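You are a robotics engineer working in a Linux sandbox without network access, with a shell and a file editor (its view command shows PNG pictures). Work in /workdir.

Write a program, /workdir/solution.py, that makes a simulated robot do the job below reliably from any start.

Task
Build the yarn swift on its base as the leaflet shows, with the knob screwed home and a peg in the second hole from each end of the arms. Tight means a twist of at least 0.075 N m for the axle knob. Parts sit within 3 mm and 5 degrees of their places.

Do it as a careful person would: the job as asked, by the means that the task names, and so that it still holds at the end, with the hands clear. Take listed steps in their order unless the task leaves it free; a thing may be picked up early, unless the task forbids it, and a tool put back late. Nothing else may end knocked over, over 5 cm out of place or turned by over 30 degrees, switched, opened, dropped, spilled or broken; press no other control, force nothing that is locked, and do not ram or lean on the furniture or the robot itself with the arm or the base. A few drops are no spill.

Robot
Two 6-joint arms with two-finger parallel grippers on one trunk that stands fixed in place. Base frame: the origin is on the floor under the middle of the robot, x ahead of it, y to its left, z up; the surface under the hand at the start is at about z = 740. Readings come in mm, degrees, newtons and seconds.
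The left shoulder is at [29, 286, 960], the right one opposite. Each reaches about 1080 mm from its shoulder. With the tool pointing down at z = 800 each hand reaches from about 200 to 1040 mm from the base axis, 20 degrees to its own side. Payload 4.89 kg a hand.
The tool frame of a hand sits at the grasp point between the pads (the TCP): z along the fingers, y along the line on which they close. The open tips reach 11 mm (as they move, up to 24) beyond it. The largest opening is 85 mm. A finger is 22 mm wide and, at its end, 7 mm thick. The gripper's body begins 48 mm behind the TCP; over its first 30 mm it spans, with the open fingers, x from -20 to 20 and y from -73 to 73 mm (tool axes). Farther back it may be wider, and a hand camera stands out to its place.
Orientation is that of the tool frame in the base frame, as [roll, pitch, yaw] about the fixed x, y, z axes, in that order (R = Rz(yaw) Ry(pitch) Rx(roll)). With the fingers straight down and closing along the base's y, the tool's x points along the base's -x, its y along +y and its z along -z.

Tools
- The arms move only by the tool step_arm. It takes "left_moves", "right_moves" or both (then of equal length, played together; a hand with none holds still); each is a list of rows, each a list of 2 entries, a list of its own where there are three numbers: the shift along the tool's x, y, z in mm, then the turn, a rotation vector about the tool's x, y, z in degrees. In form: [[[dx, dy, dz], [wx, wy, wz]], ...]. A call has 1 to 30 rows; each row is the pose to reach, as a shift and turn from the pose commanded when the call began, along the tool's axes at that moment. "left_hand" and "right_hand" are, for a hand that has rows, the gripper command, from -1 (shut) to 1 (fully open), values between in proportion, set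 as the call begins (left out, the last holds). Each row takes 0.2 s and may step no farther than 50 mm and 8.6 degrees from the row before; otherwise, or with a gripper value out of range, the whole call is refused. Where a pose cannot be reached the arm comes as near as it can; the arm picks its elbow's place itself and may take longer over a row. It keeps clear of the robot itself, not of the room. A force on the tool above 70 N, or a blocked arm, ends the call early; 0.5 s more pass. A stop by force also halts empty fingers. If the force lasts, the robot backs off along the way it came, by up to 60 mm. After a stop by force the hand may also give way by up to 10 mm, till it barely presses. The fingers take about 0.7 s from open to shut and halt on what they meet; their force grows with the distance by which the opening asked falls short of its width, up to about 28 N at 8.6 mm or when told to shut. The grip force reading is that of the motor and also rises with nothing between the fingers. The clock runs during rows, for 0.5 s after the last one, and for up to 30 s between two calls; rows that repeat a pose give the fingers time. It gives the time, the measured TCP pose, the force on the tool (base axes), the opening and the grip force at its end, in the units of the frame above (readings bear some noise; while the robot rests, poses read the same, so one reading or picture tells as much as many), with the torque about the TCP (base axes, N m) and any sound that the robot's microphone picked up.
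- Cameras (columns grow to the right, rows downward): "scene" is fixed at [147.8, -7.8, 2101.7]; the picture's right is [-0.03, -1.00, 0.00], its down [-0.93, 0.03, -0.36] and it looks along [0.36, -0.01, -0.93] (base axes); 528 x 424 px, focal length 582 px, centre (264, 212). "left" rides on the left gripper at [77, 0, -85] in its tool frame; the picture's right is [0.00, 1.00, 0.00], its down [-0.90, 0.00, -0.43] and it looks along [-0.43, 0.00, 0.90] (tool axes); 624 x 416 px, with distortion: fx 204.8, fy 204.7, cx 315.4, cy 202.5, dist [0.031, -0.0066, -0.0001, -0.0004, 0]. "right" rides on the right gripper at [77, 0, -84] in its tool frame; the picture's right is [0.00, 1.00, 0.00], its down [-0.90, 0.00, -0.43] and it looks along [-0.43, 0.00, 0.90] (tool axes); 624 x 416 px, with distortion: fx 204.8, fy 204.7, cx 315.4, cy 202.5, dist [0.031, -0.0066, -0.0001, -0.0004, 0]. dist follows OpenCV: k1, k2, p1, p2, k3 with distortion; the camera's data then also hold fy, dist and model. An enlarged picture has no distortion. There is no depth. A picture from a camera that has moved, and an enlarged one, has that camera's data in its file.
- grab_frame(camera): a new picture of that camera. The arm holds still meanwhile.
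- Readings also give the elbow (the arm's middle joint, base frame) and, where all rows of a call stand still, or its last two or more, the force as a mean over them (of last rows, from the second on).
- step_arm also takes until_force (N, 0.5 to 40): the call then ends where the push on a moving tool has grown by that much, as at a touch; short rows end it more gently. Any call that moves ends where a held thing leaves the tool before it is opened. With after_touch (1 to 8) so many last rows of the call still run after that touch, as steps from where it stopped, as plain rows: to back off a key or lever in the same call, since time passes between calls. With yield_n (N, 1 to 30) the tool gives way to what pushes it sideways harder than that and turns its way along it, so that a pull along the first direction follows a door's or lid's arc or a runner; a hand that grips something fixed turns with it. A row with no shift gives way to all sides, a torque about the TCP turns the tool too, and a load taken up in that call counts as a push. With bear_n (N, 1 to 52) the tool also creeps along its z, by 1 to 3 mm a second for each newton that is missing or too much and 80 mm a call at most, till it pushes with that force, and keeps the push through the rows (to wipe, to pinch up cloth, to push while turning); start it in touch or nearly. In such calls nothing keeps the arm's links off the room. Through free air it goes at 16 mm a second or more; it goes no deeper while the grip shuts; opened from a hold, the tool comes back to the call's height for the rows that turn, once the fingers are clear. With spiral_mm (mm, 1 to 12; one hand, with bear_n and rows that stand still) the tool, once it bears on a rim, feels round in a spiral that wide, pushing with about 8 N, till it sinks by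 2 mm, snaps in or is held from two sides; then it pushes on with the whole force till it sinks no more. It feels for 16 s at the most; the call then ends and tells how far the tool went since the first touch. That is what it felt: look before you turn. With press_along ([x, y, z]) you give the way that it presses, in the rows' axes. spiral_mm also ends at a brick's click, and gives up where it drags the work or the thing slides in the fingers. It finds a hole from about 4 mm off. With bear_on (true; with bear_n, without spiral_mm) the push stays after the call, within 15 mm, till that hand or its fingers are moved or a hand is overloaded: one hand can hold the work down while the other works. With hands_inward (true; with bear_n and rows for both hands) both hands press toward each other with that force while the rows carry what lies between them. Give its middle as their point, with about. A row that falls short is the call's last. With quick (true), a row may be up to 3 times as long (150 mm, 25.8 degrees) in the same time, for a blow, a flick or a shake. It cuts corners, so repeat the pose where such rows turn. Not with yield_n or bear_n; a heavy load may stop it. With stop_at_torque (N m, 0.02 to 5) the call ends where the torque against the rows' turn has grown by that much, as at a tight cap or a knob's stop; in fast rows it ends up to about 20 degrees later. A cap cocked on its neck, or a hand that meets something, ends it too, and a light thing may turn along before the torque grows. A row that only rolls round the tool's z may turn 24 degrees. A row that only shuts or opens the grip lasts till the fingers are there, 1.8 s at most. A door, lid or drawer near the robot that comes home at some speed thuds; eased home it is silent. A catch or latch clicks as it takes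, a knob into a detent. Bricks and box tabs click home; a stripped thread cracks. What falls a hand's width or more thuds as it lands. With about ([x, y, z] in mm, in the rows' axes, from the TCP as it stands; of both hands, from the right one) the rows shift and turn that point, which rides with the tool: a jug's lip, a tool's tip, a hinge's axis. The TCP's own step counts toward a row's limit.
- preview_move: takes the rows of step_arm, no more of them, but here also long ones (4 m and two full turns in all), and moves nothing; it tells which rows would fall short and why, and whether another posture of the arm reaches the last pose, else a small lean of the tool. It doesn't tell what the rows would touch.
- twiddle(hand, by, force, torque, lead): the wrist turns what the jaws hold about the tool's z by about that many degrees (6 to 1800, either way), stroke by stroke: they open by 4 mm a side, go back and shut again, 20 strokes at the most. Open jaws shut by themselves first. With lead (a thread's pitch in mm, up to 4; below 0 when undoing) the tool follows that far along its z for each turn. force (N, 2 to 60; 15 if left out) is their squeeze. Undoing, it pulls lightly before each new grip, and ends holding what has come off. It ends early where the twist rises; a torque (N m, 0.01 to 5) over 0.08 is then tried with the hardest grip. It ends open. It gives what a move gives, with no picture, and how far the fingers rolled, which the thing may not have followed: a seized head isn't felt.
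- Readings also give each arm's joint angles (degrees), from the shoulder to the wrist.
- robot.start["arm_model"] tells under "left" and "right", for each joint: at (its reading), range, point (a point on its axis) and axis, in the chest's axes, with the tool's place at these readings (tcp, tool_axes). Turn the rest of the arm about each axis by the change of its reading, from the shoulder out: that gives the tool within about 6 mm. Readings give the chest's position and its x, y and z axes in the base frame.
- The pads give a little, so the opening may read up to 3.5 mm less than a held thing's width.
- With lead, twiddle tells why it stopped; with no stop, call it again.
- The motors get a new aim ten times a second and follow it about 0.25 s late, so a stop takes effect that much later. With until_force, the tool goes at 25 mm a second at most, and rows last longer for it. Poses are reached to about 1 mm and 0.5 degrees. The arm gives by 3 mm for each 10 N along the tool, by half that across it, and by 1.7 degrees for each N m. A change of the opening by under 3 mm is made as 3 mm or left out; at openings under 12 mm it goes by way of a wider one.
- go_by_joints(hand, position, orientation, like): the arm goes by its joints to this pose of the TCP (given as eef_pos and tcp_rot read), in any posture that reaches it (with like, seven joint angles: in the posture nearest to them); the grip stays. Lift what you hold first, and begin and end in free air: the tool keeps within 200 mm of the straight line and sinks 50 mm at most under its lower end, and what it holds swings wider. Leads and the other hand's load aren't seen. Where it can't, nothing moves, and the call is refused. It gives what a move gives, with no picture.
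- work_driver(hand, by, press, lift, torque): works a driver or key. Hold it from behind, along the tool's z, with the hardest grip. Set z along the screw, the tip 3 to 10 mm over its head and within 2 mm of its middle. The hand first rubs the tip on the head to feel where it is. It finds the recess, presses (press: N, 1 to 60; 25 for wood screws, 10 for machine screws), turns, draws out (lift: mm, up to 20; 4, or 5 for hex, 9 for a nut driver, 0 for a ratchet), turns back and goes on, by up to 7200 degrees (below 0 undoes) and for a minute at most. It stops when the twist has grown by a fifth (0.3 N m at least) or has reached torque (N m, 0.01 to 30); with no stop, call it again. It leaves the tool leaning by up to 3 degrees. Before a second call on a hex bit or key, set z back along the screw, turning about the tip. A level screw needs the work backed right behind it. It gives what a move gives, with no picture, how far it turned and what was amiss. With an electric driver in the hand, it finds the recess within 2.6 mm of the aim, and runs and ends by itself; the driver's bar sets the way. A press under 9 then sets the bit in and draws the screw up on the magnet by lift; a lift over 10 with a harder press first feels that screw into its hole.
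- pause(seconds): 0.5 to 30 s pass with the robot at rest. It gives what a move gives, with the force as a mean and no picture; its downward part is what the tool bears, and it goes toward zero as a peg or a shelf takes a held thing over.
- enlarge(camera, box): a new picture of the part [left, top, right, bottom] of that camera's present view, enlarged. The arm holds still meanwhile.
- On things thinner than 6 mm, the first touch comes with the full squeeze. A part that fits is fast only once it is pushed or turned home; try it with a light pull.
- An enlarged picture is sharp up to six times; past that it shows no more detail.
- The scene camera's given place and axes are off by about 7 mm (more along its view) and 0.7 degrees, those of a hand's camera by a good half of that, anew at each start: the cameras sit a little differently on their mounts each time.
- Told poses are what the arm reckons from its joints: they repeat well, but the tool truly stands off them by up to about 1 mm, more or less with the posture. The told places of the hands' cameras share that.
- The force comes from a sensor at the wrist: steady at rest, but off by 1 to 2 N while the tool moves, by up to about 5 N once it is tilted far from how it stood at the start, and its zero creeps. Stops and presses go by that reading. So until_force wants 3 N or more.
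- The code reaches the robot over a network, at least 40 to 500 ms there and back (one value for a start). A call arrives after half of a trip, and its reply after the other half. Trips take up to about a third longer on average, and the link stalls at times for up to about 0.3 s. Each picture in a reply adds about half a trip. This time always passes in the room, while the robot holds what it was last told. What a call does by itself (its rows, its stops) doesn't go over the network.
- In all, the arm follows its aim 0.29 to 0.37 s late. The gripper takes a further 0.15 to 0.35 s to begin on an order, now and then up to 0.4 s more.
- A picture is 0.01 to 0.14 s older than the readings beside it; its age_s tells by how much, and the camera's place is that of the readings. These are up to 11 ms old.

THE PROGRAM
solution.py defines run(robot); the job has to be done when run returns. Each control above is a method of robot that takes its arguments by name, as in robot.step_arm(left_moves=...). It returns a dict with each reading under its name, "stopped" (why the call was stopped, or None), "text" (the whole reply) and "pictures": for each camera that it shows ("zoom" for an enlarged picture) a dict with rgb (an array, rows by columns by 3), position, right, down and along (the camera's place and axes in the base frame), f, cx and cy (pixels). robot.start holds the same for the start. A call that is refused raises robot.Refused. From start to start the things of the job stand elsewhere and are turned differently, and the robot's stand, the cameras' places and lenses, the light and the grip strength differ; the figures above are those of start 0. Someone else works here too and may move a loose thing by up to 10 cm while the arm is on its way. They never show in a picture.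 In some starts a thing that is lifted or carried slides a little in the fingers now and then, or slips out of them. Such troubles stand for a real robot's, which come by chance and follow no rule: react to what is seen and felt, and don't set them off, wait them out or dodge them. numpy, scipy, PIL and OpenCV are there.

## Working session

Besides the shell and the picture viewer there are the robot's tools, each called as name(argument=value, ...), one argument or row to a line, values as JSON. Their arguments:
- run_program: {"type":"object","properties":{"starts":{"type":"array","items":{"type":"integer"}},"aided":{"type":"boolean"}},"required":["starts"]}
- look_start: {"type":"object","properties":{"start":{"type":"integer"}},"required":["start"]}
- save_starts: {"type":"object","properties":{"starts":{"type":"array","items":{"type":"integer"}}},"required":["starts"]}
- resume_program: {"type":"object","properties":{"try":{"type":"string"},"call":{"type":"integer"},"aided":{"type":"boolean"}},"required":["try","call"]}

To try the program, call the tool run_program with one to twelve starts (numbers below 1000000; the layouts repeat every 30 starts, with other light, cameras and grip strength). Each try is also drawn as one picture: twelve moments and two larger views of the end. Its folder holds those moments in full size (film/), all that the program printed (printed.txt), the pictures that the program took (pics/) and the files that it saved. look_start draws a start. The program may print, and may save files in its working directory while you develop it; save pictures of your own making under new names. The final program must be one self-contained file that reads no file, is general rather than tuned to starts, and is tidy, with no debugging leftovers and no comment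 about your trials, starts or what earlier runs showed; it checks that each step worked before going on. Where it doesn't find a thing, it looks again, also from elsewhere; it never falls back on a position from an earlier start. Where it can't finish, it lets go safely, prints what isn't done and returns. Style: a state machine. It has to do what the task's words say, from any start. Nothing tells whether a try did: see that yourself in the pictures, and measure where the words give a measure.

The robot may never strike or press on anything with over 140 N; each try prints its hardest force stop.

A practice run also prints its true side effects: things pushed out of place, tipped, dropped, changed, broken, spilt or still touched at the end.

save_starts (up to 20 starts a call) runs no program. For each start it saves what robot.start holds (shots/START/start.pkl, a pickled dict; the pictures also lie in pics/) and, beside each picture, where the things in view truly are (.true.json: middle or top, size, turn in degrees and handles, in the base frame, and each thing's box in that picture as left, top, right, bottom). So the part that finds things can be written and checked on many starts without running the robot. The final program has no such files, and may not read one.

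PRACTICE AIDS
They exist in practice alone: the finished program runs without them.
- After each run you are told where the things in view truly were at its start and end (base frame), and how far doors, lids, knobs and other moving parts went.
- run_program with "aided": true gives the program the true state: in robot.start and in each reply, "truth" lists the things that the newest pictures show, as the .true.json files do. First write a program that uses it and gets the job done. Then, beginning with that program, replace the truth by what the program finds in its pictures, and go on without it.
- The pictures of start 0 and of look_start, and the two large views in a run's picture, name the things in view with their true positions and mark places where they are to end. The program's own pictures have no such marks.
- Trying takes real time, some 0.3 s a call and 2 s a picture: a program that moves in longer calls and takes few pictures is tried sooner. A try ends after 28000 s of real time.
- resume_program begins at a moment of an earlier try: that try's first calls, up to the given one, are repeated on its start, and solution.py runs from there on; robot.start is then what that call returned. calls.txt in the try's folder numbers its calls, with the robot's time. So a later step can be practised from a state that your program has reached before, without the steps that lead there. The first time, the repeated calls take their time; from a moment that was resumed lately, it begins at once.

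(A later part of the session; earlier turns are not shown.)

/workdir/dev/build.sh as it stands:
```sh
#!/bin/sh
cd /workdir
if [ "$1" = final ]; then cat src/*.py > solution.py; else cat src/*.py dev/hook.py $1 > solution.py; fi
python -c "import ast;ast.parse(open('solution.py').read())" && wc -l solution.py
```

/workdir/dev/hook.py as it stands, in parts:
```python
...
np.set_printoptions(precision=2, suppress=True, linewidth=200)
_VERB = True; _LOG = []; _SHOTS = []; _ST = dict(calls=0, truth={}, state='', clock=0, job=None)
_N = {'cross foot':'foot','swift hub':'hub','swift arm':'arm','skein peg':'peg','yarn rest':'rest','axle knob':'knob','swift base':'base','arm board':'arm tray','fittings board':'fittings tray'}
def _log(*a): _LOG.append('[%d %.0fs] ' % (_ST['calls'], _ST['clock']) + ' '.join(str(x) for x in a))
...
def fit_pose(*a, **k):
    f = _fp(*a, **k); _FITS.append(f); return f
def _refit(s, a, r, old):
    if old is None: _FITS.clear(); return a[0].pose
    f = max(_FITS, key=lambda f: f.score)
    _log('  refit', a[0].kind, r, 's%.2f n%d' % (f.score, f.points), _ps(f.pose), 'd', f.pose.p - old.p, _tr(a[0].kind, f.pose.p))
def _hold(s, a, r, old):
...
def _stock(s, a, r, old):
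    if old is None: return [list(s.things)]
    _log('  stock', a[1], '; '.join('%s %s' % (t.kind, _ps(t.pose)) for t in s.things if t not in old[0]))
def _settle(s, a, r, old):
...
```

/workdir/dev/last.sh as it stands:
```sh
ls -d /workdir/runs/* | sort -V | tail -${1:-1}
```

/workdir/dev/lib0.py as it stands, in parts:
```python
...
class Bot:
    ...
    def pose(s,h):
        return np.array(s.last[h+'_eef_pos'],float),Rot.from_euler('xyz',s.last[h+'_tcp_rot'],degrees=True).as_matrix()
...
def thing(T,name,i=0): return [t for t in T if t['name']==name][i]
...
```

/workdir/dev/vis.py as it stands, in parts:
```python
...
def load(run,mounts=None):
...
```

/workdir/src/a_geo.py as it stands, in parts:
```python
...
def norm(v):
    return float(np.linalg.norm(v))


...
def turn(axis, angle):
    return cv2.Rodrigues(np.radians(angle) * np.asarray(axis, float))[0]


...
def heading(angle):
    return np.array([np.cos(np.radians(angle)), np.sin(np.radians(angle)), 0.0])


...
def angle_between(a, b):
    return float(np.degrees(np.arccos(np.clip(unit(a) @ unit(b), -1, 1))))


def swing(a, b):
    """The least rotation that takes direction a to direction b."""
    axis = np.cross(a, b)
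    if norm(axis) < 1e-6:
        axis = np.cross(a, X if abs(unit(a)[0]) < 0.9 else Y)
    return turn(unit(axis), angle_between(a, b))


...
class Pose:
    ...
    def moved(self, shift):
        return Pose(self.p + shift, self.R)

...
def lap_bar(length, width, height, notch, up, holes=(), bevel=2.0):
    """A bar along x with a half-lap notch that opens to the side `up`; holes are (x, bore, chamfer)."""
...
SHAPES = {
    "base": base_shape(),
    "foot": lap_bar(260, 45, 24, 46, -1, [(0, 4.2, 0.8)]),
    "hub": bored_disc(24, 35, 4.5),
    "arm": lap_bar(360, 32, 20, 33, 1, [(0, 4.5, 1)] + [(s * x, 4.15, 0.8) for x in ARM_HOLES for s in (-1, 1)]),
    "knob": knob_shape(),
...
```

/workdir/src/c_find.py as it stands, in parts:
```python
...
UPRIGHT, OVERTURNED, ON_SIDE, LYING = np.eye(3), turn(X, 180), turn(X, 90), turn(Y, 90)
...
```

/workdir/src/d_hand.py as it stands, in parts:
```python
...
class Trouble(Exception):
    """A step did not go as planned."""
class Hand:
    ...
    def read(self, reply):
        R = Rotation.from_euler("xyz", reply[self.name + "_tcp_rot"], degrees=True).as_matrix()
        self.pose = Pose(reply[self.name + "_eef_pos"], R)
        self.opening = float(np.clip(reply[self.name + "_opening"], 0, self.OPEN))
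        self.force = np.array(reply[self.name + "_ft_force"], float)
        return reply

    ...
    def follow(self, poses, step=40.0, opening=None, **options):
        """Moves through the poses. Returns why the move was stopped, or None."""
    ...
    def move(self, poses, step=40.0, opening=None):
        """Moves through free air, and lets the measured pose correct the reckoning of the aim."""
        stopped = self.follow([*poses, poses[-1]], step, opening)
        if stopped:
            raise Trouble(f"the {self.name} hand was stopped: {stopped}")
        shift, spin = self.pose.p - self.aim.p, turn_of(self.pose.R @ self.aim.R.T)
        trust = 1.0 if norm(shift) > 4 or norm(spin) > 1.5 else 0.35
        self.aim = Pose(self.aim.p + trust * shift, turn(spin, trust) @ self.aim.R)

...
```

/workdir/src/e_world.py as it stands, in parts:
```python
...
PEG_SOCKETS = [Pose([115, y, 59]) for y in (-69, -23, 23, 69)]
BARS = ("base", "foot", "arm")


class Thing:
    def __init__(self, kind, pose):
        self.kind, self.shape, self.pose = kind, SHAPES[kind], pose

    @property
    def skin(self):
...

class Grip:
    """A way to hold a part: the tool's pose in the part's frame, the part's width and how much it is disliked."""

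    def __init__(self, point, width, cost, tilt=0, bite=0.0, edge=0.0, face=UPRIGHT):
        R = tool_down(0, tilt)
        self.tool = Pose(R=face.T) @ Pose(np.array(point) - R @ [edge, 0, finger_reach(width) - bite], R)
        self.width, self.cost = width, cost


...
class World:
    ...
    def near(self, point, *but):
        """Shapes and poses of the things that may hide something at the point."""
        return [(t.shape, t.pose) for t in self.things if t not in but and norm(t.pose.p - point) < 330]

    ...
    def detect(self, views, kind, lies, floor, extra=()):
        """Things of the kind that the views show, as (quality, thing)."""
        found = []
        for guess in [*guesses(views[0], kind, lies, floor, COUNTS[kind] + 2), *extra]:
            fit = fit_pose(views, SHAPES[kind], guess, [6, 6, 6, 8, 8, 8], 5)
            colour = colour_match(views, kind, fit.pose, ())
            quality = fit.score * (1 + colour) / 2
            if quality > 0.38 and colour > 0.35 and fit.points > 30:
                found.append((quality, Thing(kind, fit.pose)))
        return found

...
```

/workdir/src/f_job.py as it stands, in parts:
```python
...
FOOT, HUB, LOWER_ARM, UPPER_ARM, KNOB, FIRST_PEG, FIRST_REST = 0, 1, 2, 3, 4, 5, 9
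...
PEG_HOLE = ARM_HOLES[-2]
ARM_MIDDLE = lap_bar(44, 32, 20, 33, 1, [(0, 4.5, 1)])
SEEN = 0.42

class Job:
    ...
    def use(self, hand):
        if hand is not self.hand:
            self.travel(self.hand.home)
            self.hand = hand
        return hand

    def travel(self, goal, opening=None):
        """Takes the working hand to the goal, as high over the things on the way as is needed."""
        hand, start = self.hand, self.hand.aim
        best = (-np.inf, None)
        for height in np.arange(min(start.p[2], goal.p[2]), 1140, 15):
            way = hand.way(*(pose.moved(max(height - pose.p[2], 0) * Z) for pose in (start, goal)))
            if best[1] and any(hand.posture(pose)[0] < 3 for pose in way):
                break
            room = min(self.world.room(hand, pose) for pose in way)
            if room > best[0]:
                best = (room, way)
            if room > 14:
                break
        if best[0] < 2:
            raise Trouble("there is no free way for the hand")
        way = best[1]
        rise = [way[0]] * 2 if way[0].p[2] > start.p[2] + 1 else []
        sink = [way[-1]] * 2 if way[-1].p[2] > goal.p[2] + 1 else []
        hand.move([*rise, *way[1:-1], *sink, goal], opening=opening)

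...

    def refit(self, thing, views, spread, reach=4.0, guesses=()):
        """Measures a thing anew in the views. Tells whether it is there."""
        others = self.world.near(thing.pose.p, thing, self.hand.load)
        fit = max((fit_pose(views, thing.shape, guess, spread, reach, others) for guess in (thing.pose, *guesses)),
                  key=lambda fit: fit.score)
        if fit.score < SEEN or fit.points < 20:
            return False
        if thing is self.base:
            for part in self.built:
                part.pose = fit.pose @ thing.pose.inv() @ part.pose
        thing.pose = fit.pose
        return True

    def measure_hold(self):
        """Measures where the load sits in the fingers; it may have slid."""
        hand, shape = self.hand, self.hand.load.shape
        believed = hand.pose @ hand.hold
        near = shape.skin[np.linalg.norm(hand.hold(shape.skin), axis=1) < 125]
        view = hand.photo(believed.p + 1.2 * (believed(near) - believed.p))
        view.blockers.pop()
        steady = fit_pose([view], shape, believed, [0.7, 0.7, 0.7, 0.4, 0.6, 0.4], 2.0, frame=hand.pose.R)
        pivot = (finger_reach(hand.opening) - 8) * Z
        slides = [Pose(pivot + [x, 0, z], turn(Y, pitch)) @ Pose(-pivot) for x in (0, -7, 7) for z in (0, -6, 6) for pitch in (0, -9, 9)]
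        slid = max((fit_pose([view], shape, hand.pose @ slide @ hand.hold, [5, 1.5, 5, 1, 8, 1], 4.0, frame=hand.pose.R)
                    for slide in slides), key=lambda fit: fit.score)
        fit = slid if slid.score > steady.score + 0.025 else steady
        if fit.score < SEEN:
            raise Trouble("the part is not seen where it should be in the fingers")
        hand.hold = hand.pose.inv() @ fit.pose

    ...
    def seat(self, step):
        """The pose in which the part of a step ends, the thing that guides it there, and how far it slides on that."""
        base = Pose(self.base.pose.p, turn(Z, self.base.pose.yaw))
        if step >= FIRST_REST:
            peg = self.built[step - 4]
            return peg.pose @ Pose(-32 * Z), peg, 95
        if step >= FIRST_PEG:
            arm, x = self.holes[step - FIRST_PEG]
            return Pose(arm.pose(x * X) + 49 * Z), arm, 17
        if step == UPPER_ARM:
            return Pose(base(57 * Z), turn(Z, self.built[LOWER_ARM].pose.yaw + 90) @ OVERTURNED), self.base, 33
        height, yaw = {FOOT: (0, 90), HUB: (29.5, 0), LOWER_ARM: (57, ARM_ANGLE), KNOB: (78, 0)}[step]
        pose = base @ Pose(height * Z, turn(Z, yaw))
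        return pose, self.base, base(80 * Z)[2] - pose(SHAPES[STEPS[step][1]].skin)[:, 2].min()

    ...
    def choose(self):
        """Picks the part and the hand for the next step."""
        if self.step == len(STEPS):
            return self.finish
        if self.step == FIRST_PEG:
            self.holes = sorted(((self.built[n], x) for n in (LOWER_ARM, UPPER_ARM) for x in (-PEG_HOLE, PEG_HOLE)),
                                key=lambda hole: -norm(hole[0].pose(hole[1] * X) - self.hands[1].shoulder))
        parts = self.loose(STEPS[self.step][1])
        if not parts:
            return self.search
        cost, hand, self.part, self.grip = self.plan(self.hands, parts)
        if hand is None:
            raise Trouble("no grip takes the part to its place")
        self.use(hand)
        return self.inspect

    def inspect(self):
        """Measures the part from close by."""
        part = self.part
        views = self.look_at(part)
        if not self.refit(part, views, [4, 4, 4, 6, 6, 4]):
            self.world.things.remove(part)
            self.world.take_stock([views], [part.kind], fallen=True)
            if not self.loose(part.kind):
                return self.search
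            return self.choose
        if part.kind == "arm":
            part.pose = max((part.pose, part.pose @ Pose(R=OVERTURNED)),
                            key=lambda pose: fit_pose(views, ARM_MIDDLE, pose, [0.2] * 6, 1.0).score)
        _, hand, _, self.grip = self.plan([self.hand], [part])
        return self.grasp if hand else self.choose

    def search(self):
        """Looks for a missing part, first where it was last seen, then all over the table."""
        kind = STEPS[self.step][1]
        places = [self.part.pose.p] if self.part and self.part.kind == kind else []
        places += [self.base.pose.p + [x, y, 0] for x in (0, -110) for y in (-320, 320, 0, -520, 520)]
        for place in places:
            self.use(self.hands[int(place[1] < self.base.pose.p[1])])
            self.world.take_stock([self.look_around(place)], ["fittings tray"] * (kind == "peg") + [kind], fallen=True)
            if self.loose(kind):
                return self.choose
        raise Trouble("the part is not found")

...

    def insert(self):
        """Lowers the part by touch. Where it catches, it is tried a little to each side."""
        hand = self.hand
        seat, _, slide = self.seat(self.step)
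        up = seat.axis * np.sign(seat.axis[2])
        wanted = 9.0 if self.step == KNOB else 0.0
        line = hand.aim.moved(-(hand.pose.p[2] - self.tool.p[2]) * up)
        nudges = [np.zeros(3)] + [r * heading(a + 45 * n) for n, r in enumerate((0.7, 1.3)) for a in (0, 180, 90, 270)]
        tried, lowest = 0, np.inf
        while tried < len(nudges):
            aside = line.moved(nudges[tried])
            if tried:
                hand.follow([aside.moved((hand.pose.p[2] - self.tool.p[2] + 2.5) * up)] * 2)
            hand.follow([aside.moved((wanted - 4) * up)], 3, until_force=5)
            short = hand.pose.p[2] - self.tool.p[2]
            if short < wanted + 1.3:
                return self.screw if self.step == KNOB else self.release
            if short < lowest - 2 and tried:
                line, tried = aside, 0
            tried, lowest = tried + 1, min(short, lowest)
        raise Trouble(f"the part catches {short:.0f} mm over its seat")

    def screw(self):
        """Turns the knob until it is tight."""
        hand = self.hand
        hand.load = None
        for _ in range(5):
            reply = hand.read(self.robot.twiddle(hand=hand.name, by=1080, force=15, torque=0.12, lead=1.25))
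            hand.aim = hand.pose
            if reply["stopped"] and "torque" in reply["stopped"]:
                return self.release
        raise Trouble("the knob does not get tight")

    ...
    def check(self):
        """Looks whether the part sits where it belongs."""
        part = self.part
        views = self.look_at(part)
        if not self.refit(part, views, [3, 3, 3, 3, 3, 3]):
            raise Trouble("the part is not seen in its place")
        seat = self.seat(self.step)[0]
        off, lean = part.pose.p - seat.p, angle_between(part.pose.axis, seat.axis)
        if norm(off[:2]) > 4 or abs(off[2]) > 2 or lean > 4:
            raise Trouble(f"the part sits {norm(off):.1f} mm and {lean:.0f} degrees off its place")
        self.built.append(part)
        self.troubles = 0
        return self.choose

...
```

```bash
cd /workdir && cut -c1-240 $(dev/last.sh)/log.txt | head -70
```

```text
[0 0s] == cross foot survey left pic 0
[3 4s]     pic creep [0.   0.82 0.03] vs aim [-0.13  0.17 -0.1 ] [-0.08  0.1   0.04]
[5 8s]     pic creep [ 0.12 -0.16 -0.13] vs aim [ 0.31 -0.34 -0.2 ] [ 0.09 -0.02 -0.2 ]
[7 11s]     pic creep [0.03 0.71 0.16] vs aim [0.36 0.98 0.09] [0.04 0.01 0.06]
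[9 14s]     pic creep [-0.36  0.24 -0.67] vs aim [-0.29  0.37 -0.81] [-0.    0.08 -0.11]
[11 18s]     pic creep [ 1.02  1.4  -0.13] vs aim [ 0.54  1.35 -0.33] [-0.05 -0.07 -0.01]
[11 18s]   calibrate True [0.62] [652.93 -49.42 750.53] y90.1 ax[-0.1 -0.2] [-1.93  0.53 -7.43] [ 0.04 -0.19  0.25]
[13 23s]     pic creep [-0.04 -0.19  0.05] vs aim [-0.17 -0.25  0.17] [ 0.09 -0.16 -0.06]
[15 26s]     pic creep [-0.18  0.11 -0.11] vs aim [-0.42  0.45  0.13] [-0.    0.16 -0.04]
[18 33s]     pic creep [ 0.06  0.22 -0.11] vs aim [ 0.22  0.23 -0.61] [-0.08 -0.1   0.04]
[20 36s]     pic creep [ 0.07 -0.05  0.2 ] vs aim [ 0.21 -0.42  0.03] [-0.14  0.02 -0.13]
[22 39s]     pic creep [ 0.21 -0.1   0.07] vs aim [ 0.58 -0.39 -0.06] [0.01 0.09 0.06]
[24 43s]     pic creep [-0.15 -0.28  0.04] vs aim [-0.02 -0.35  0.06] [ 0.13  0.06 -0.02]
[24 43s]   calibrate True [0.63] [651.78 -49.26 751.41] y90.1 ax[ 0.  -0.2] [ 2.72 -1.45 -7.26] [-0.52  0.07  0.31]
[26 47s]     pic creep [-0.19 -0.12 -0.21] vs aim [ 0.02 -0.39  0.12] [ 0.1  -0.05  0.01]
[28 49s]     pic creep [-0.3  -0.14 -0.02] vs aim [-0.16 -0.22  0.26] [-0.14  0.11  0.05]
[28 49s]   stock {'arm tray': 1, 'fittings tray': 1, 'foot': 1, 'arm': 2, 'hub': 1, 'knob': 1, 'rest': 4, 'peg': 4} arm tray [647.31 283.57 747.87] y4.7 ax[-0.1 -0.3]; fittings tray [ 619.93 -373.15  748.18] y2.2 ax[-0.5 -0.2]; foot [612.61
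[28 49s] == cross foot choose right pic 13
[28 49s]   plan 2.98 left foot [612.61 218.25 758.35] y4.8 ax[ 0.  -0.8] grip 0
[29 65s] == cross foot inspect left pic 13
[31 69s]     pic creep [0.16 1.19 0.04] vs aim [0.16 0.65 0.24] [-0.03 -0.13 -0.01]
[33 72s]     pic creep [0.2  1.15 0.07] vs aim [0.1  1.21 0.38] [0.03 0.12 0.04]
[33 72s]   refit foot True s0.70 n406 [612.8  218.11 759.56] y4.7 ax[ 0.2 -0.1] d [ 0.19 -0.14  1.21] T[ 0.8  0.1 -0.4] y5.0 t0
[33 72s]   plan 2.93 left foot [612.8  218.11 759.56] y4.7 ax[ 0.2 -0.1] grip 0
[33 72s] == cross foot grasp left pic 15
[35 75s]     pic creep [-0.12 -0.21 -0.01] vs aim [-0.11 -0.22 -0.05] [-0.01  0.11 -0.05]
[35 75s]   refit foot True s0.72 n103 [612.89 217.62 759.38] y4.8 ax[ 0.2 -0.1] d [ 0.09 -0.48 -0.18] T[ 0.9 -0.4 -0.6] y5.0 t0
[36 79s]   . step_arm {'until_force': 7} [655.2, 221.3, 775.1] F [-0.6, 0.3, 0.6] T [-0.06, -0.09, 0.01] op 63.2  
[41 87s]     pic creep [-0.12 -0.03 -0.25] vs aim [ 0.08  0.   -0.17] [ 0.02 -0.03 -0.04]
[41 87s]   hold s0.62/0.66 [42.49 -0.11 16.81] d [-0.12 -0.01  0.74] [0.1  0.47 0.15] alt [-0.12 -0.01  0.74] [0.1  0.47 0.15] T[ 0.6 -0.3 -1.9] y5.0 t0
[41 87s] == cross foot align left pic 17
[43 90s]     pic creep [ 0.21  0.22 -0.27] vs aim [ 0.05  0.14 -0.17] [ 0.13 -0.13  0.13]
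[45 92s]     pic creep [ 0.24 -0.1   0.7 ] vs aim [0.15 0.22 0.22] [ 0.09  0.13 -0.18]
[45 92s]   refit base True s0.73 n322 [652.95 -49.47 751.27] y90.2 ax[ 0.1 -0.2] d [ 1.17 -0.2  -0.13] T[ 1.   0.5 -0.7] y-90.0 t0
[47 94s]     pic creep [-0.15 -0.17 -0.2 ] vs aim [ 0.3   0.01 -0.21] [0.08 0.05 0.03]
[47 94s]   hold s0.64/0.66 [42.21 -0.05 16.45] d [-0.28  0.06 -0.36] [-0.03 -0.03 -0.04] alt [-0.45  0.06 -0.47] [-0.09 -0.31 -0.03] T[ 0.7 -0.3 -1.5] y0.0 t0
[48 97s]   settle x1 goal [695.04 -49.35 864.03] miss [ 0.16 -0.05 -0.23] [0.17 0.12 0.1 ] slack/roll [123.54 -26.99]
[48 97s] == cross foot insert left pic 20
[49 104s]   . step_arm {'until_force': 5} [694.8, -49.7, 776.1] F [-0.5, 0.4, -1.0] T [-0.05, -0.14, 0.01] op 45.0  
[50 106s]   . step_arm {'until_force': 5} [695.1, -49.9, 767.4] F [-0.5, 0.2, 0.4] T [-0.02, -0.17, 0.02] op 45.0 stopped in row 4 (left hand): the force on the tool changed  
[50 106s] == cross foot release left pic 20
[53 111s] == cross foot check left pic 20
[55 113s]     pic creep [ 0.15 -0.26  0.22] vs aim [-0.19  0.19  0.12] [-0.01 -0.27 -0.1 ]
[57 115s]     pic creep [-0.01 -0.26 -0.14] vs aim [-0.26  0.05 -0.41] [-0.07 -0.03 -0.13]
[57 115s]   refit foot True s0.65 n363 [652.53 -49.19 751.37] y-179.7 ax[ 0.2 -1. ] d [-0.42  0.27  0.1 ] T[ 0.5  0.8 -0.6] y0.0 t0
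[57 115s] == hub choose left pic 22
[57 115s]   plan 3.49 right hub [ 502.17 -302.69  765.84] y-1.3 ax[-0.2 -0.2] grip 0
[58 124s] == hub inspect right pic 22
[60 127s]     pic creep [ 0.41 -0.08  0.07] vs aim [ 0.4  -0.04 -0.38] [-0.26  0.   -0.11]
[62 129s]     pic creep [ 0.12 -0.09 -0.09] vs aim [ 0.28 -0.38  0.03] [ 0.06  0.05 -0.11]
[62 129s]   refit hub True s0.79 n430 [ 501.64 -303.55  765.47] y2.6 ax[-0.  -0.5] d [-0.53 -0.86 -0.37] T[-0.4 -0.6  0.5] y-44.0 t0
[62 129s]   plan 3.48 right hub [ 501.64 -303.55  765.47] y2.6 ax[-0.  -0.5] grip 0
[62 129s] == hub grasp right pic 24
[64 134s]     pic creep [ 0.2  -0.08  0.1 ] vs aim [ 0.38 -0.12  0.07] [0.05 0.04 0.04]
[64 134s]   refit hub True s0.81 n218 [ 501.51 -303.03  765.39] y2.6 ax[-0.2 -0.4] d [-0.13  0.52 -0.08] T[-0.5 -0.   0.4] y-44.0 t0
[65 138s]   . step_arm {'until_force': 7} [501.4, -303.6, 782.0] F [0.0, -0.6, 0.4] T [0.09, 0.02, 0.03] op 66.0  
[70 145s]     pic creep [-0.16 -0.47 -0.25] vs aim [-0.44 -0.62 -0.25] [0.01 0.08 0.01]
[70 145s]   hold s0.80/0.81 [ 0.06  0.04 16.53] d [0.17 0.05 0.01] [ 0.07 -0.24 -0.02] alt [0.12 0.02 0.07] [ 0.17 -0.29 -0.01] T[-1.2  0.1  0.3] y-45.0 t0
[70 145s] == hub align right pic 26
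[72 149s]     pic creep [0.06 0.14 0.18] vs aim [ 0.31  0.04 -0.67] [-0.16  0.11  0.05]
[74 152s]     pic creep [ 0.93  0.45 -0.09] vs aim [ 0.84  0.22 -0.29] [0.01 0.03 0.01]
[74 152s]   refit base True s0.62 n576 [651.55 -49.52 751.79] y90.1 ax[-0.2 -0.3] d [-1.4  -0.05  0.51] T[-0.4  0.5 -0.2] y-90.0 t0
[76 154s]     pic creep [-0.15  0.06 -0.08] vs aim [ 0.25  0.15 -0.08] [0.02 0.02 0.  ]
[76 154s]   hold s0.80/0.80 [ 0.11  0.07 16.52] d [ 0.04  0.02 -0.  ] [-0.03  0.07  0.  ] alt [0.03 0.03 0.01] [-0.06  0.07  0.  ] T[-1.  -0.3  0.2] y-17.0 t0
[79 160s]   settle x3 goal [651.81 -49.55 869.81] miss [ 0.19  0.25 -0.21] [0.04 0.11 0.01] slack/roll [210.19  -3.3 ]
[79 160s] == hub insert right pic 29
[80 162s]   . step_arm {'until_force': 5} [651.6, -49.3, 853.0] F [-0.2, -0.6, 0.6] T [0.09, 0.02, 0.02] op 46.8 stopped in row 9 (right hand): the force on the tool changed 
[82 165s]   . step_arm {'until_force': 5} [651.5, -49.4, 852.9] F [-0.4, -0.2, 0.7] T [0.02, 0.02, 0.02] op 46.8 stopped in row 3 (right hand): the force on the tool changed 
[84 168s]   . step_arm {'until_force': 5} [651.3, -48.9, 853.0] F [-0.2, -0.5, 0.8] T [0.07, 0.02, 0.01] op 46.8 stopped in row 3 (right hand): the force on the tool changed 
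[86 171s]   . step_arm {'until_force': 5} [651.2, -48.9, 853.0] F [-0.1, -0.8, 0.3] T [0.07, 0.0, 0.01] op 46.8 stopped in row 4 (right hand): the force on the tool changed 
```

```bash
cd /workdir && grep -v "pic creep" $(dev/last.sh)/log.txt | tail -n 16 | cut -c1-200; grep stock $(dev/last.sh)/log.txt | tr ';' '\n' | cut -c1-150 | tail -14
```

```text
[79 160s]   settle x3 goal [651.81 -49.55 869.81] miss [ 0.19  0.25 -0.21] [0.04 0.11 0.01] slack/roll [210.19  -3.3 ]
[79 160s] == hub insert right pic 29
[80 162s]   . step_arm {'until_force': 5} [651.6, -49.3, 853.0] F [-0.2, -0.6, 0.6] T [0.09, 0.02, 0.02] op 46.8 stopped in row 9 (right hand): the force on the tool changed 
[82 165s]   . step_arm {'until_force': 5} [651.5, -49.4, 852.9] F [-0.4, -0.2, 0.7] T [0.02, 0.02, 0.02] op 46.8 stopped in row 3 (right hand): the force on the tool changed 
[84 168s]   . step_arm {'until_force': 5} [651.3, -48.9, 853.0] F [-0.2, -0.5, 0.8] T [0.07, 0.02, 0.01] op 46.8 stopped in row 3 (right hand): the force on the tool changed 
[86 171s]   . step_arm {'until_force': 5} [651.2, -48.9, 853.0] F [-0.1, -0.8, 0.3] T [0.07, 0.0, 0.01] op 46.8 stopped in row 4 (right hand): the force on the tool changed 
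[88 178s]   . step_arm {'until_force': 5} [650.7, -49.3, 797.9] F [0.4, -0.6, 0.3] T [0.08, 0.04, 0.01] op 46.8 stopped in row 21 (right hand): the force on the tool change 
[88 178s] == hub release right pic 29
[91 183s] == hub check right pic 29
[95 187s]   refit hub True s0.76 n409 [650.38 -49.04 781.46] y90.2 ax[-0.2 -0.3] d [-1.17  0.49  0.18] T[-1.6 -0.   0.5] y-17.0 t0
[95 187s] == lower arm choose right pic 31
[95 187s] PRINT lower arm: no grip takes the part to its place
[95 187s] == lower arm recover right pic 31
[95 187s] == lower arm give_up right pic 31
[95 187s] PRINT Not done: lower arm, upper arm, knob, peg 1, peg 2, peg 3, peg 4, yarn rest 1, yarn rest 2, yarn rest 3, yarn rest 4
[95 187s] real 243 s cpu 24 s pics 31
 fittings tray [ 619.93 -373.15  748.18] y2.2 ax[-0.5 -0.2]
 foot [612.61 218.25 758.35] y4.8 ax[ 0.  -0.8]
 arm [646.72 289.76 756.77] y4.7 ax[-0.3  6.8]v
 arm [641.75 351.2  757.27] y4.7 ax[ 0.3 -1.4]v
 hub [ 502.17 -302.69  765.84] y-1.3 ax[-0.2 -0.2]
 knob [ 521.56 -422.13  755.73] y-0.5 ax[-0.1 -1.4]
 rest [ 604.23 -314.57  755.06] y0.6 ax[-5.5 -2.6]
 rest [ 658.65 -331.58  755.01] y-2.1 ax[-2.4 -1.2]
 rest [ 662.   -411.63  754.66] y1.2 ax[-3.9  0.2]
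 rest [ 593.94 -414.37  754.43] y-0.4 ax[-3.6  2.2]
 peg [ 735.49 -391.53  807.82] y-2.2 ax[-0.3 -0.1]
 peg [ 737.39 -437.64  807.6 ] y-7.7 ax[-0.4 -0.2]
 peg [ 733.78 -345.51  807.6 ] y-3.0 ax[-0.3 -0.1]
 peg [ 731.94 -299.52  807.82] y-14.4 ax[-0.3  0. ]
```

```bash
cd /workdir && python - <<'E'
s=open('src/e_world.py').read()
s=s.replace('''class Grip:''','''def levelled(pose):
    """The pose with its steepest axis made plumb."""
    axis = pose.R[:, np.abs(pose.R[2]).argmax()]
    return Pose(pose.p, swing(axis, Z * np.sign(axis[2])) @ pose.R)


def fit_resting(views, kind, guess, reach, others=()):
    """Fits a thing that rests somewhere: level, unless the views speak for a tilt."""
    shape = SHAPES[kind]
    fit = fit_pose(views, shape, guess, [reach] * 3 + [8, 8, 6], reach, others)
    if angle_between(fit.pose.R[2], levelled(fit.pose).R[2]) < 9:
        level = fit_pose(views, shape, levelled(fit.pose), [3, 3, 3, 0.2, 0.2, 3], 2.5, others)
        fit = level if level.score > fit.score - 0.025 else fit
    return fit


def fit_either_way_up(views, guess, reach, others=()):
    """Fits an arm; only its middle tells which way the notch opens."""
    fits = [fit_resting(views, "arm", pose, reach, others) for pose in (guess, guess @ Pose(R=OVERTURNED))]
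    return max(fits, key=lambda fit: fit.score + fit_pose(views, ARM_MIDDLE, fit.pose, [0.2] * 6, 1.0, others).score)


def fit_thing(views, kind, guess, reach, others=()):
    return fit_either_way_up(views, guess, reach, others) if kind == "arm" else fit_resting(views, kind, guess, reach, others)


class Grip:''')
s=s.replace('BARS = ("base", "foot", "arm")\n','BARS = ("base", "foot", "arm")\nARM_MIDDLE = lap_bar(44, 32, 20, 33, 1, [(0, 4.5, 1)])\n')
s=s.replace("fit = fit_pose(views, SHAPES[kind], guess, [6, 6, 6, 8, 8, 8], 5)","fit = fit_thing(views, kind, guess, 5)")
s=s.replace("        self.kind, self.shape, self.pose = kind, SHAPES[kind], pose\n","        self.kind, self.shape, self.pose = kind, SHAPES[kind], pose\n        self.inspected = False\n")
open('src/e_world.py','w').write(s)

s=open('src/f_job.py').read()
s=s.replace("ARM_MIDDLE = lap_bar(44, 32, 20, 33, 1, [(0, 4.5, 1)])\n","")
i=s.index("    def refit(");j=s.index("    def measure_hold")
s=s[:i]+'''    def refit(self, thing, views, spread=None, reach=4.0):
        """Measures a thing anew in the views, within a spread if its rest is known. Tells whether it is there."""
        others = self.world.near(thing.pose.p, thing, self.hand.load)
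        if spread is None:
            fit = fit_thing(views, thing.kind, thing.pose, reach, others)
        else:
            fit = fit_pose(views, thing.shape, thing.pose, spread, reach, others)
        if fit.score < SEEN or fit.points < 20:
            return False
        if thing is self.base:
            shift = Pose(fit.pose.p, turn(Z, fit.pose.yaw - thing.pose.yaw)) @ Pose(-thing.pose.p)
            for part in self.built:
                part.pose = shift @ part.pose
        thing.pose = fit.pose
        return True

'''+s[j:]
s=s.replace("base = Pose(self.base.pose.p, turn(Z, self.base.pose.yaw))","base = Pose(self.base.pose(70 * Z) - 70 * Z, turn(Z, self.base.pose.yaw))")
s=s.replace('''        if hand is None:
            raise Trouble("no grip takes the part to its place")
        self.use(hand)
''','''        if hand is None:
            self.part = min(parts, key=lambda part: part.inspected)
            if self.part.inspected:
                raise Trouble("no grip takes the part to its place")
            hand = self.nearest_hand(self.part.pose.p)
        self.use(hand)
''')
s=s.replace("self.use(self.hands[int(place[1] < self.base.pose.p[1])])","self.use(self.nearest_hand(place))")
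s=s.replace('''    def travel(self''','''    def nearest_hand(self, point):
        return min(self.hands, key=lambda hand: norm(point - hand.shoulder))

    def travel(self''')
s=s.replace("if not self.refit(part, views, [4, 4, 4, 6, 6, 4]):","if not self.refit(part, views):")
s=s.replace('''        if part.kind == "arm":
            part.pose = max((part.pose, part.pose @ Pose(R=OVERTURNED)),
                            key=lambda pose: fit_pose(views, ARM_MIDDLE, pose, [0.2] * 6, 1.0).score)
''','''        part.inspected = True
''')
s=s.replace("if not self.refit(part, views, [3, 3, 3, 3, 3, 3]):","if not self.refit(part, views):")
i=s.index("    def insert(");j=s.index("    def screw(")
s=s[:i]+'''    def insert(self):
        """Lowers the part by touch. Where it catches, it is rubbed to and fro under a light load."""
        hand = self.hand
        seat, _, slide = self.seat(self.step)
        up = seat.axis * np.sign(seat.axis[2])
        wanted = 9.0 if self.step == KNOB else 0.0
        line = hand.aim.moved(-(hand.pose.p[2] - self.tool.p[2]) * up)
        rubs, lowest = 0, np.inf
        while rubs < 3:
            hand.follow([line.moved((wanted - 4) * up)], 4, until_force=5)
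            short = hand.pose.p[2] - self.tool.p[2]
            if short < wanted + 1.3:
                return self.screw if self.step == KNOB else self.release
            rubs, lowest = 1 if short < lowest - 2 else rubs + 1, min(short, lowest)
            loaded = line.moved((short - 0.9) * up)
            stroke = 1.0 + 0.6 * rubs
            strokes = [loaded.moved(side * stroke * heading(a + 45 * rubs)) for a in (45, 135) for side in (1, -1, 0)]
            hand.follow([loaded, *strokes, loaded], 1.2)
        raise Trouble(f"the part catches {lowest:.0f} mm over its seat")

'''+s[j:]
open('src/f_job.py','w').write(s)
s=open('src/d_hand.py').read()
s=s.replace("self.follow([*poses, poses[-1]], step, opening)","self.follow([*poses, poses[-1], poses[-1]], step, opening)")
open('src/d_hand.py','w').write(s)
s=open('dev/hook.py').read()
s=s.replace("_VERB = True","_VERB = False").replace("_log('  stock', a[1],","_log('  stock', list(a[1]) if len(a[1]) < 3 else 'all',")
s=s.replace("    f = max(_FITS, key=lambda f: f.score)\n    _log('  refit', a[0].kind, r, 's%.2f n%d' % (f.score, f.points),","    f = ([f for f in _FITS if f.pose is a[0].pose] or [max(_FITS, key=lambda f: f.score)])[0]\n    _log('  refit', a[0].kind, r, 's%.2f n%d' % (f.score, f.points), [round(x.score, 2) for x in _FITS] if len(_FITS) > 1 else '',")
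open('dev/hook.py','w').write(s)
E
dev/build.sh
```

```text
1342 solution.py
```

run_program(
  starts=[0,5,13],
  aided=true,
)

```text
start 0: the program ran to its end; ended at 210 s after 100 calls; force stops 0; side effects: none; picture: runs/015_start0/film.png
truly, at the start (base frame, mm): cross foot middle [612.0, 218.0, 760.0], turned 5.0 degrees; swift hub middle [502.0, -303.0, 765.0], turned -44.0 degrees; swift arm middle [647.0, 288.0, 758.0], turned 5.0 degrees; swift arm middle [641.0, 351.0, 758.0], turned 5.0 degrees; skein peg middle [732.0, -300.0, 807.0], turned -88.0 degrees; yarn rest middle [604.0, -315.0, 755.0], turned 96.0 degrees; skein peg middle [734.0, -346.0, 807.0], turned -88.0 degrees; yarn rest middle [594.0, -415.0, 755.0], turned -88.0 degrees; skein peg middle [736.0, -392.0, 807.0], turned -88.0 degrees; yarn rest middle [659.0, -332.0, 755.0], turned -88.0 degrees; skein peg middle [738.0, -438.0, 807.0], turned -88.0 degrees; yarn rest middle [662.0, -412.0, 755.0], turned -88.0 degrees; axle knob middle [522.0, -423.0, 758.0], turned -88.0 degrees; fittings board middle [620.0, -374.0, 754.0], turned -88.0 degrees; arm board middle [647.0, 283.0, 746.0], turned -85.0 degrees; swift base middle [652.0, -50.0, 786.0], turned -90.0 degrees
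truly, at the end (base frame, mm): cross foot middle [653.0, -50.0, 752.0], turned 0.0 degrees; swift hub middle [653.0, -50.0, 781.0], turned -24.0 degrees; swift arm middle [648.0, 267.0, 758.0], turned 0.0 degrees; swift arm middle [641.0, 351.0, 758.0], turned 5.0 degrees; skein peg middle [732.0, -300.0, 807.0], turned -88.0 degrees; yarn rest middle [604.0, -315.0, 755.0], turned 96.0 degrees; skein peg middle [734.0, -346.0, 807.0], turned -88.0 degrees; yarn rest middle [594.0, -415.0, 755.0], turned -88.0 degrees; skein peg middle [736.0, -392.0, 807.0], turned -88.0 degrees; yarn rest middle [659.0, -332.0, 755.0], turned -88.0 degrees; skein peg middle [738.0, -438.0, 807.0], turned -88.0 degrees; yarn rest middle [662.0, -412.0, 755.0], turned -88.0 degrees; axle knob middle [522.0, -423.0, 758.0], turned -88.0 degrees; arm board middle [647.0, 283.0, 746.0], turned -85.0 degrees; swift base middle [652.0, -50.0, 786.0], turned -90.0 degrees; swift leaflet middle [943.0, -118.0, 873.0], turned -87.0 degrees
lower arm: the left hand was stopped: stopped in row 4 (left hand): the held thing left the tool; the commanded pose is now the measured one
Not done: lower arm, upper arm, knob, peg 1, peg 2, peg 3, peg 4, yarn rest 1, yarn rest 2, yarn rest 3, yarn rest 4

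start 5: the program ran to its end; ended at 546 s after 190 calls; force stops 0; side effects: sw peg is still touched; picture: runs/015_start5/film.png
truly, at the start (base frame, mm): cross foot middle [661.0, 308.0, 760.0], turned -4.0 degrees; swift hub middle [556.0, -326.0, 765.0], turned -15.0 degrees; swift arm middle [705.0, 372.0, 758.0], turned -4.0 degrees; swift arm middle [710.0, 435.0, 758.0], turned -4.0 degrees; skein peg middle [773.0, -237.0, 807.0], turned -81.0 degrees; yarn rest middle [637.0, -289.0, 755.0], turned -81.0 degrees; skein peg middle [781.0, -283.0, 807.0], turned -81.0 degrees; yarn rest middle [661.0, -403.0, 755.0], turned 160.0 degrees; skein peg middle [788.0, -328.0, 807.0], turned -81.0 degrees; yarn rest middle [704.0, -278.0, 755.0], turned -81.0 degrees; skein peg middle [795.0, -373.0, 807.0], turned -81.0 degrees; yarn rest middle [733.0, -373.0, 755.0], turned -131.0 degrees; axle knob middle [579.0, -384.0, 758.0], turned -81.0 degrees; fittings board middle [671.0, -324.0, 754.0], turned -81.0 degrees; arm board middle [705.0, 367.0, 746.0], turned -94.0 degrees; swift base middle [702.0, 0.0, 786.0], turned -90.0 degrees
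truly, at the end (base frame, mm): cross foot middle [702.0, 0.0, 752.0], turned -9.0 degrees; swift hub middle [701.0, 0.0, 781.0], turned 20.0 degrees; swift arm middle [702.0, 0.0, 809.0], turned -53.0 degrees; swift arm middle [702.0, 0.0, 809.0], turned 38.0 degrees; skein peg middle [773.0, -237.0, 807.0], turned -81.0 degrees; yarn rest middle [637.0, -289.0, 755.0], turned -81.0 degrees; skein peg middle [781.0, -283.0, 807.0], turned -81.0 degrees; yarn rest middle [661.0, -403.0, 755.0], turned 160.0 degrees; skein peg middle [788.0, -328.0, 807.0], turned -81.0 degrees; yarn rest middle [704.0, -278.0, 755.0], turned -81.0 degrees; skein peg middle [772.0, 131.0, 899.0], turned -61.0 degrees; yarn rest middle [733.0, -373.0, 755.0], turned -131.0 degrees; axle knob middle [702.0, 0.0, 830.0], turned -59.0 degrees; swift base middle [702.0, 0.0, 786.0], turned -100.0 degrees; swift leaflet middle [1010.0, -31.0, 873.0], turned -102.0 degrees; arm board middle [705.0, 367.0, 746.0], turned -94.0 degrees
peg 1: the arm is not where it was
Not done: peg 1, peg 2, peg 3, peg 4, yarn rest 1, yarn rest 2, yarn rest 3, yarn rest 4

start 13: the program ran to its end; ended at 143 s after 69 calls; force stops 0; side effects: sw spacer is still touched; picture: runs/015_start13/film.png
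truly, at the start (base frame, mm): cross foot middle [780.0, 333.0, 762.0], turned -6.0 degrees; swift hub middle [664.0, -234.0, 765.0], turned 79.0 degrees; swift arm middle [805.0, 438.0, 758.0], turned 5.0 degrees; swift arm middle [799.0, 500.0, 758.0], turned 5.0 degrees; skein peg middle [878.0, -144.0, 807.0], turned -86.0 degrees; yarn rest middle [707.0, -160.0, 755.0], turned -172.0 degrees; skein peg middle [881.0, -190.0, 807.0], turned -86.0 degrees; yarn rest middle [742.0, -262.0, 755.0], turned -86.0 degrees; skein peg middle [884.0, -236.0, 807.0], turned -86.0 degrees; yarn rest middle [805.0, -178.0, 755.0], turned -86.0 degrees; skein peg middle [887.0, -282.0, 807.0], turned -86.0 degrees; yarn rest middle [807.0, -246.0, 755.0], turned 85.0 degrees; axle knob middle [658.0, -309.0, 758.0], turned -176.0 degrees; arm board middle [805.0, 433.0, 746.0], turned -85.0 degrees; swift base middle [802.0, 100.0, 786.0], turned -90.0 degrees
truly, at the end (base frame, mm): cross foot middle [803.0, 100.0, 752.0], turned 0.0 degrees; swift hub middle [664.0, -233.0, 826.0], turned 79.0 degrees; swift arm middle [805.0, 438.0, 758.0], turned 5.0 degrees; swift arm middle [799.0, 500.0, 758.0], turned 5.0 degrees; skein peg middle [878.0, -144.0, 807.0], turned -86.0 degrees; yarn rest middle [707.0, -160.0, 755.0], turned -172.0 degrees; skein peg middle [881.0, -190.0, 807.0], turned -86.0 degrees; yarn rest middle [742.0, -262.0, 755.0], turned -86.0 degrees; skein peg middle [884.0, -236.0, 807.0], turned -86.0 degrees; yarn rest middle [805.0, -178.0, 755.0], turned -86.0 degrees; skein peg middle [887.0, -282.0, 807.0], turned -86.0 degrees; yarn rest middle [807.0, -246.0, 755.0], turned 85.0 degrees; axle knob middle [658.0, -309.0, 758.0], turned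 -176.0 degrees; fittings board middle [768.0, -221.0, 754.0], turned -86.0 degrees; swift base middle [802.0, 100.0, 786.0], turned -90.0 degrees
hub: the part cannot be set in as it is held
Not done: hub, lower arm, upper arm, knob, peg 1, peg 2, peg 3, peg 4, yarn rest 1, yarn rest 2, yarn rest 3, yarn rest 4
```

```bash
cd /workdir; for d in $(dev/last.sh 3); do echo $d; tail -n 12 $d/log.txt | cut -c1-220; done
```

```text
/workdir/runs/015_start0
[91 192s]   plan 2.40 left arm [647.31 288.69 757.67] y4.6 ax[-0.1  0. ] grip 0
[91 192s] == lower arm grasp left pic 33
[93 196s]   refit arm True s0.63 n270  [647.14 288.43 757.65] y4.6 ax[-0.1  0. ] d [-0.17 -0.26 -0.02] T[ 0.1  0.4 -0.4] y5.0 t0
[94 199s]   . step_arm {'until_force': 7} [686.7, 291.6, 774.9] F [-0.5, 0.2, 0.3] T [-0.03, -0.07, 0.02] op 50.5  
[99 207s]   hold s0.63/0.63 [39.6   0.52 17.26] d [-0.15  0.5   0.15] [-0.01 -0.13 -0.09] alt [-0.17  0.53  0.17] [ 0.03 -0.15 -0.12] T[ 1.1  0.8 -0.3] y5.0 t0
[99 207s] == lower arm align left pic 35
[100 210s]   . step_arm {} [694.5, 177.8, 849.2] F [-0.7, 0.8, -0.5] T [-0.14, -0.11, 0.0] op 0.0 stopped in row 4 (left hand): the held thing left the tool;  
[100 210s] PRINT lower arm: the left hand was stopped: stopped in row 4 (left hand): the held thing left the tool; the commanded pose is now the measured one
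[100 210s] == lower arm recover left pic 35
[100 210s] == lower arm give_up left pic 35
[100 210s] PRINT Not done: lower arm, upper arm, knob, peg 1, peg 2, peg 3, peg 4, yarn rest 1, yarn rest 2, yarn rest 3, yarn rest 4
[100 210s] real 261 s cpu 26 s pics 35
/workdir/runs/015_start5
[178 522s]   plan 3.78 right peg [ 794.41 -373.36  807.34] y-4.9 ax[-0.1 -0.1] grip 1
[178 522s] == peg 1 grasp right pic 60
[180 525s]   refit peg True s0.77 n110  [ 794.48 -373.11  807.08] y-4.9 ax[-0.2 -0.1] d [ 0.06  0.24 -0.26] T[-0.5 -0.1  0.1] y-81.0 t0
[181 529s]   . step_arm {'until_force': 7} [792.0, -373.2, 863.7] F [0.2, -1.1, 0.2] T [0.14, 0.03, 0.05] op 32.5  
[186 537s]   hold s0.66/0.72 [15.03 -0.06 58.95] d [-2.01 -0.11  4.89] [ 0.14  2.13 -0.07] alt [-2.01 -0.11  4.89] [ 0.14  2.13 -0.07] T[ 3.1  0.5 -3.6] y-81.0 t0
[186 537s] == peg 1 align right pic 62
[190 546s]   refit arm False s0.12 n427  [701.68  -2.11 809.64] y-134.2 ax[-0. -0.]v d [ 0.63 -0.34  0.21] T[-0.3 -2.1  0.6] y-53.0 t0
[190 546s] PRINT peg 1: the arm is not where it was
[190 546s] == peg 1 recover right pic 64
[190 546s] == peg 1 give_up right pic 64
[190 546s] PRINT Not done: peg 1, peg 2, peg 3, peg 4, yarn rest 1, yarn rest 2, yarn rest 3, yarn rest 4
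[190 546s] real 755 s cpu 36 s pics 64
/workdir/runs/015_start13
[61 124s]   refit hub True s0.75 n429 [0.76, 0.75] [ 664.92 -234.15  764.14] y-2.3 ax[ 0.1 -0.1] d [ 1.27 -0.79 -1.57] T[ 0.9 -0.1 -0.9] y79.0 t0
[61 124s]   plan 5.60 left hub [ 664.92 -234.15  764.14] y-2.3 ax[ 0.1 -0.1] grip 0
[61 124s] == hub grasp left pic 24
[63 131s]   refit hub True s0.80 n217  [ 664.42 -233.52  763.81] y-2.3 ax[ 0.1 -0.1] d [-0.5   0.62 -0.32] T[ 0.4  0.5 -1.2] y79.0 t0
[64 134s]   . step_arm {'until_force': 7} [664.7, -234.3, 781.2] F [-0.2, 0.3, 0.3] T [-0.04, -0.03, 0.02] op 66.4  
[69 142s]   hold s0.82/0.83 [ 0.64 -1.04 16.59] d [ 0.27 -1.05  0.  ] [-0.08 -0.26 -0.08] alt [ 0.34 -1.04 -0.1 ] [-0.14 -0.27 -0.  ] T[-0.2 -0.4 -1.9] y79.0 t0
[69 142s] == hub align left pic 26
[69 142s] PRINT hub: the part cannot be set in as it is held
[69 142s] == hub recover left pic 26
[69 142s] == hub give_up left pic 26
[69 142s] PRINT Not done: hub, lower arm, upper arm, knob, peg 1, peg 2, peg 3, peg 4, yarn rest 1, yarn rest 2, yarn rest 3, yarn rest 4
[69 142s] real 184 s cpu 22 s pics 26
```

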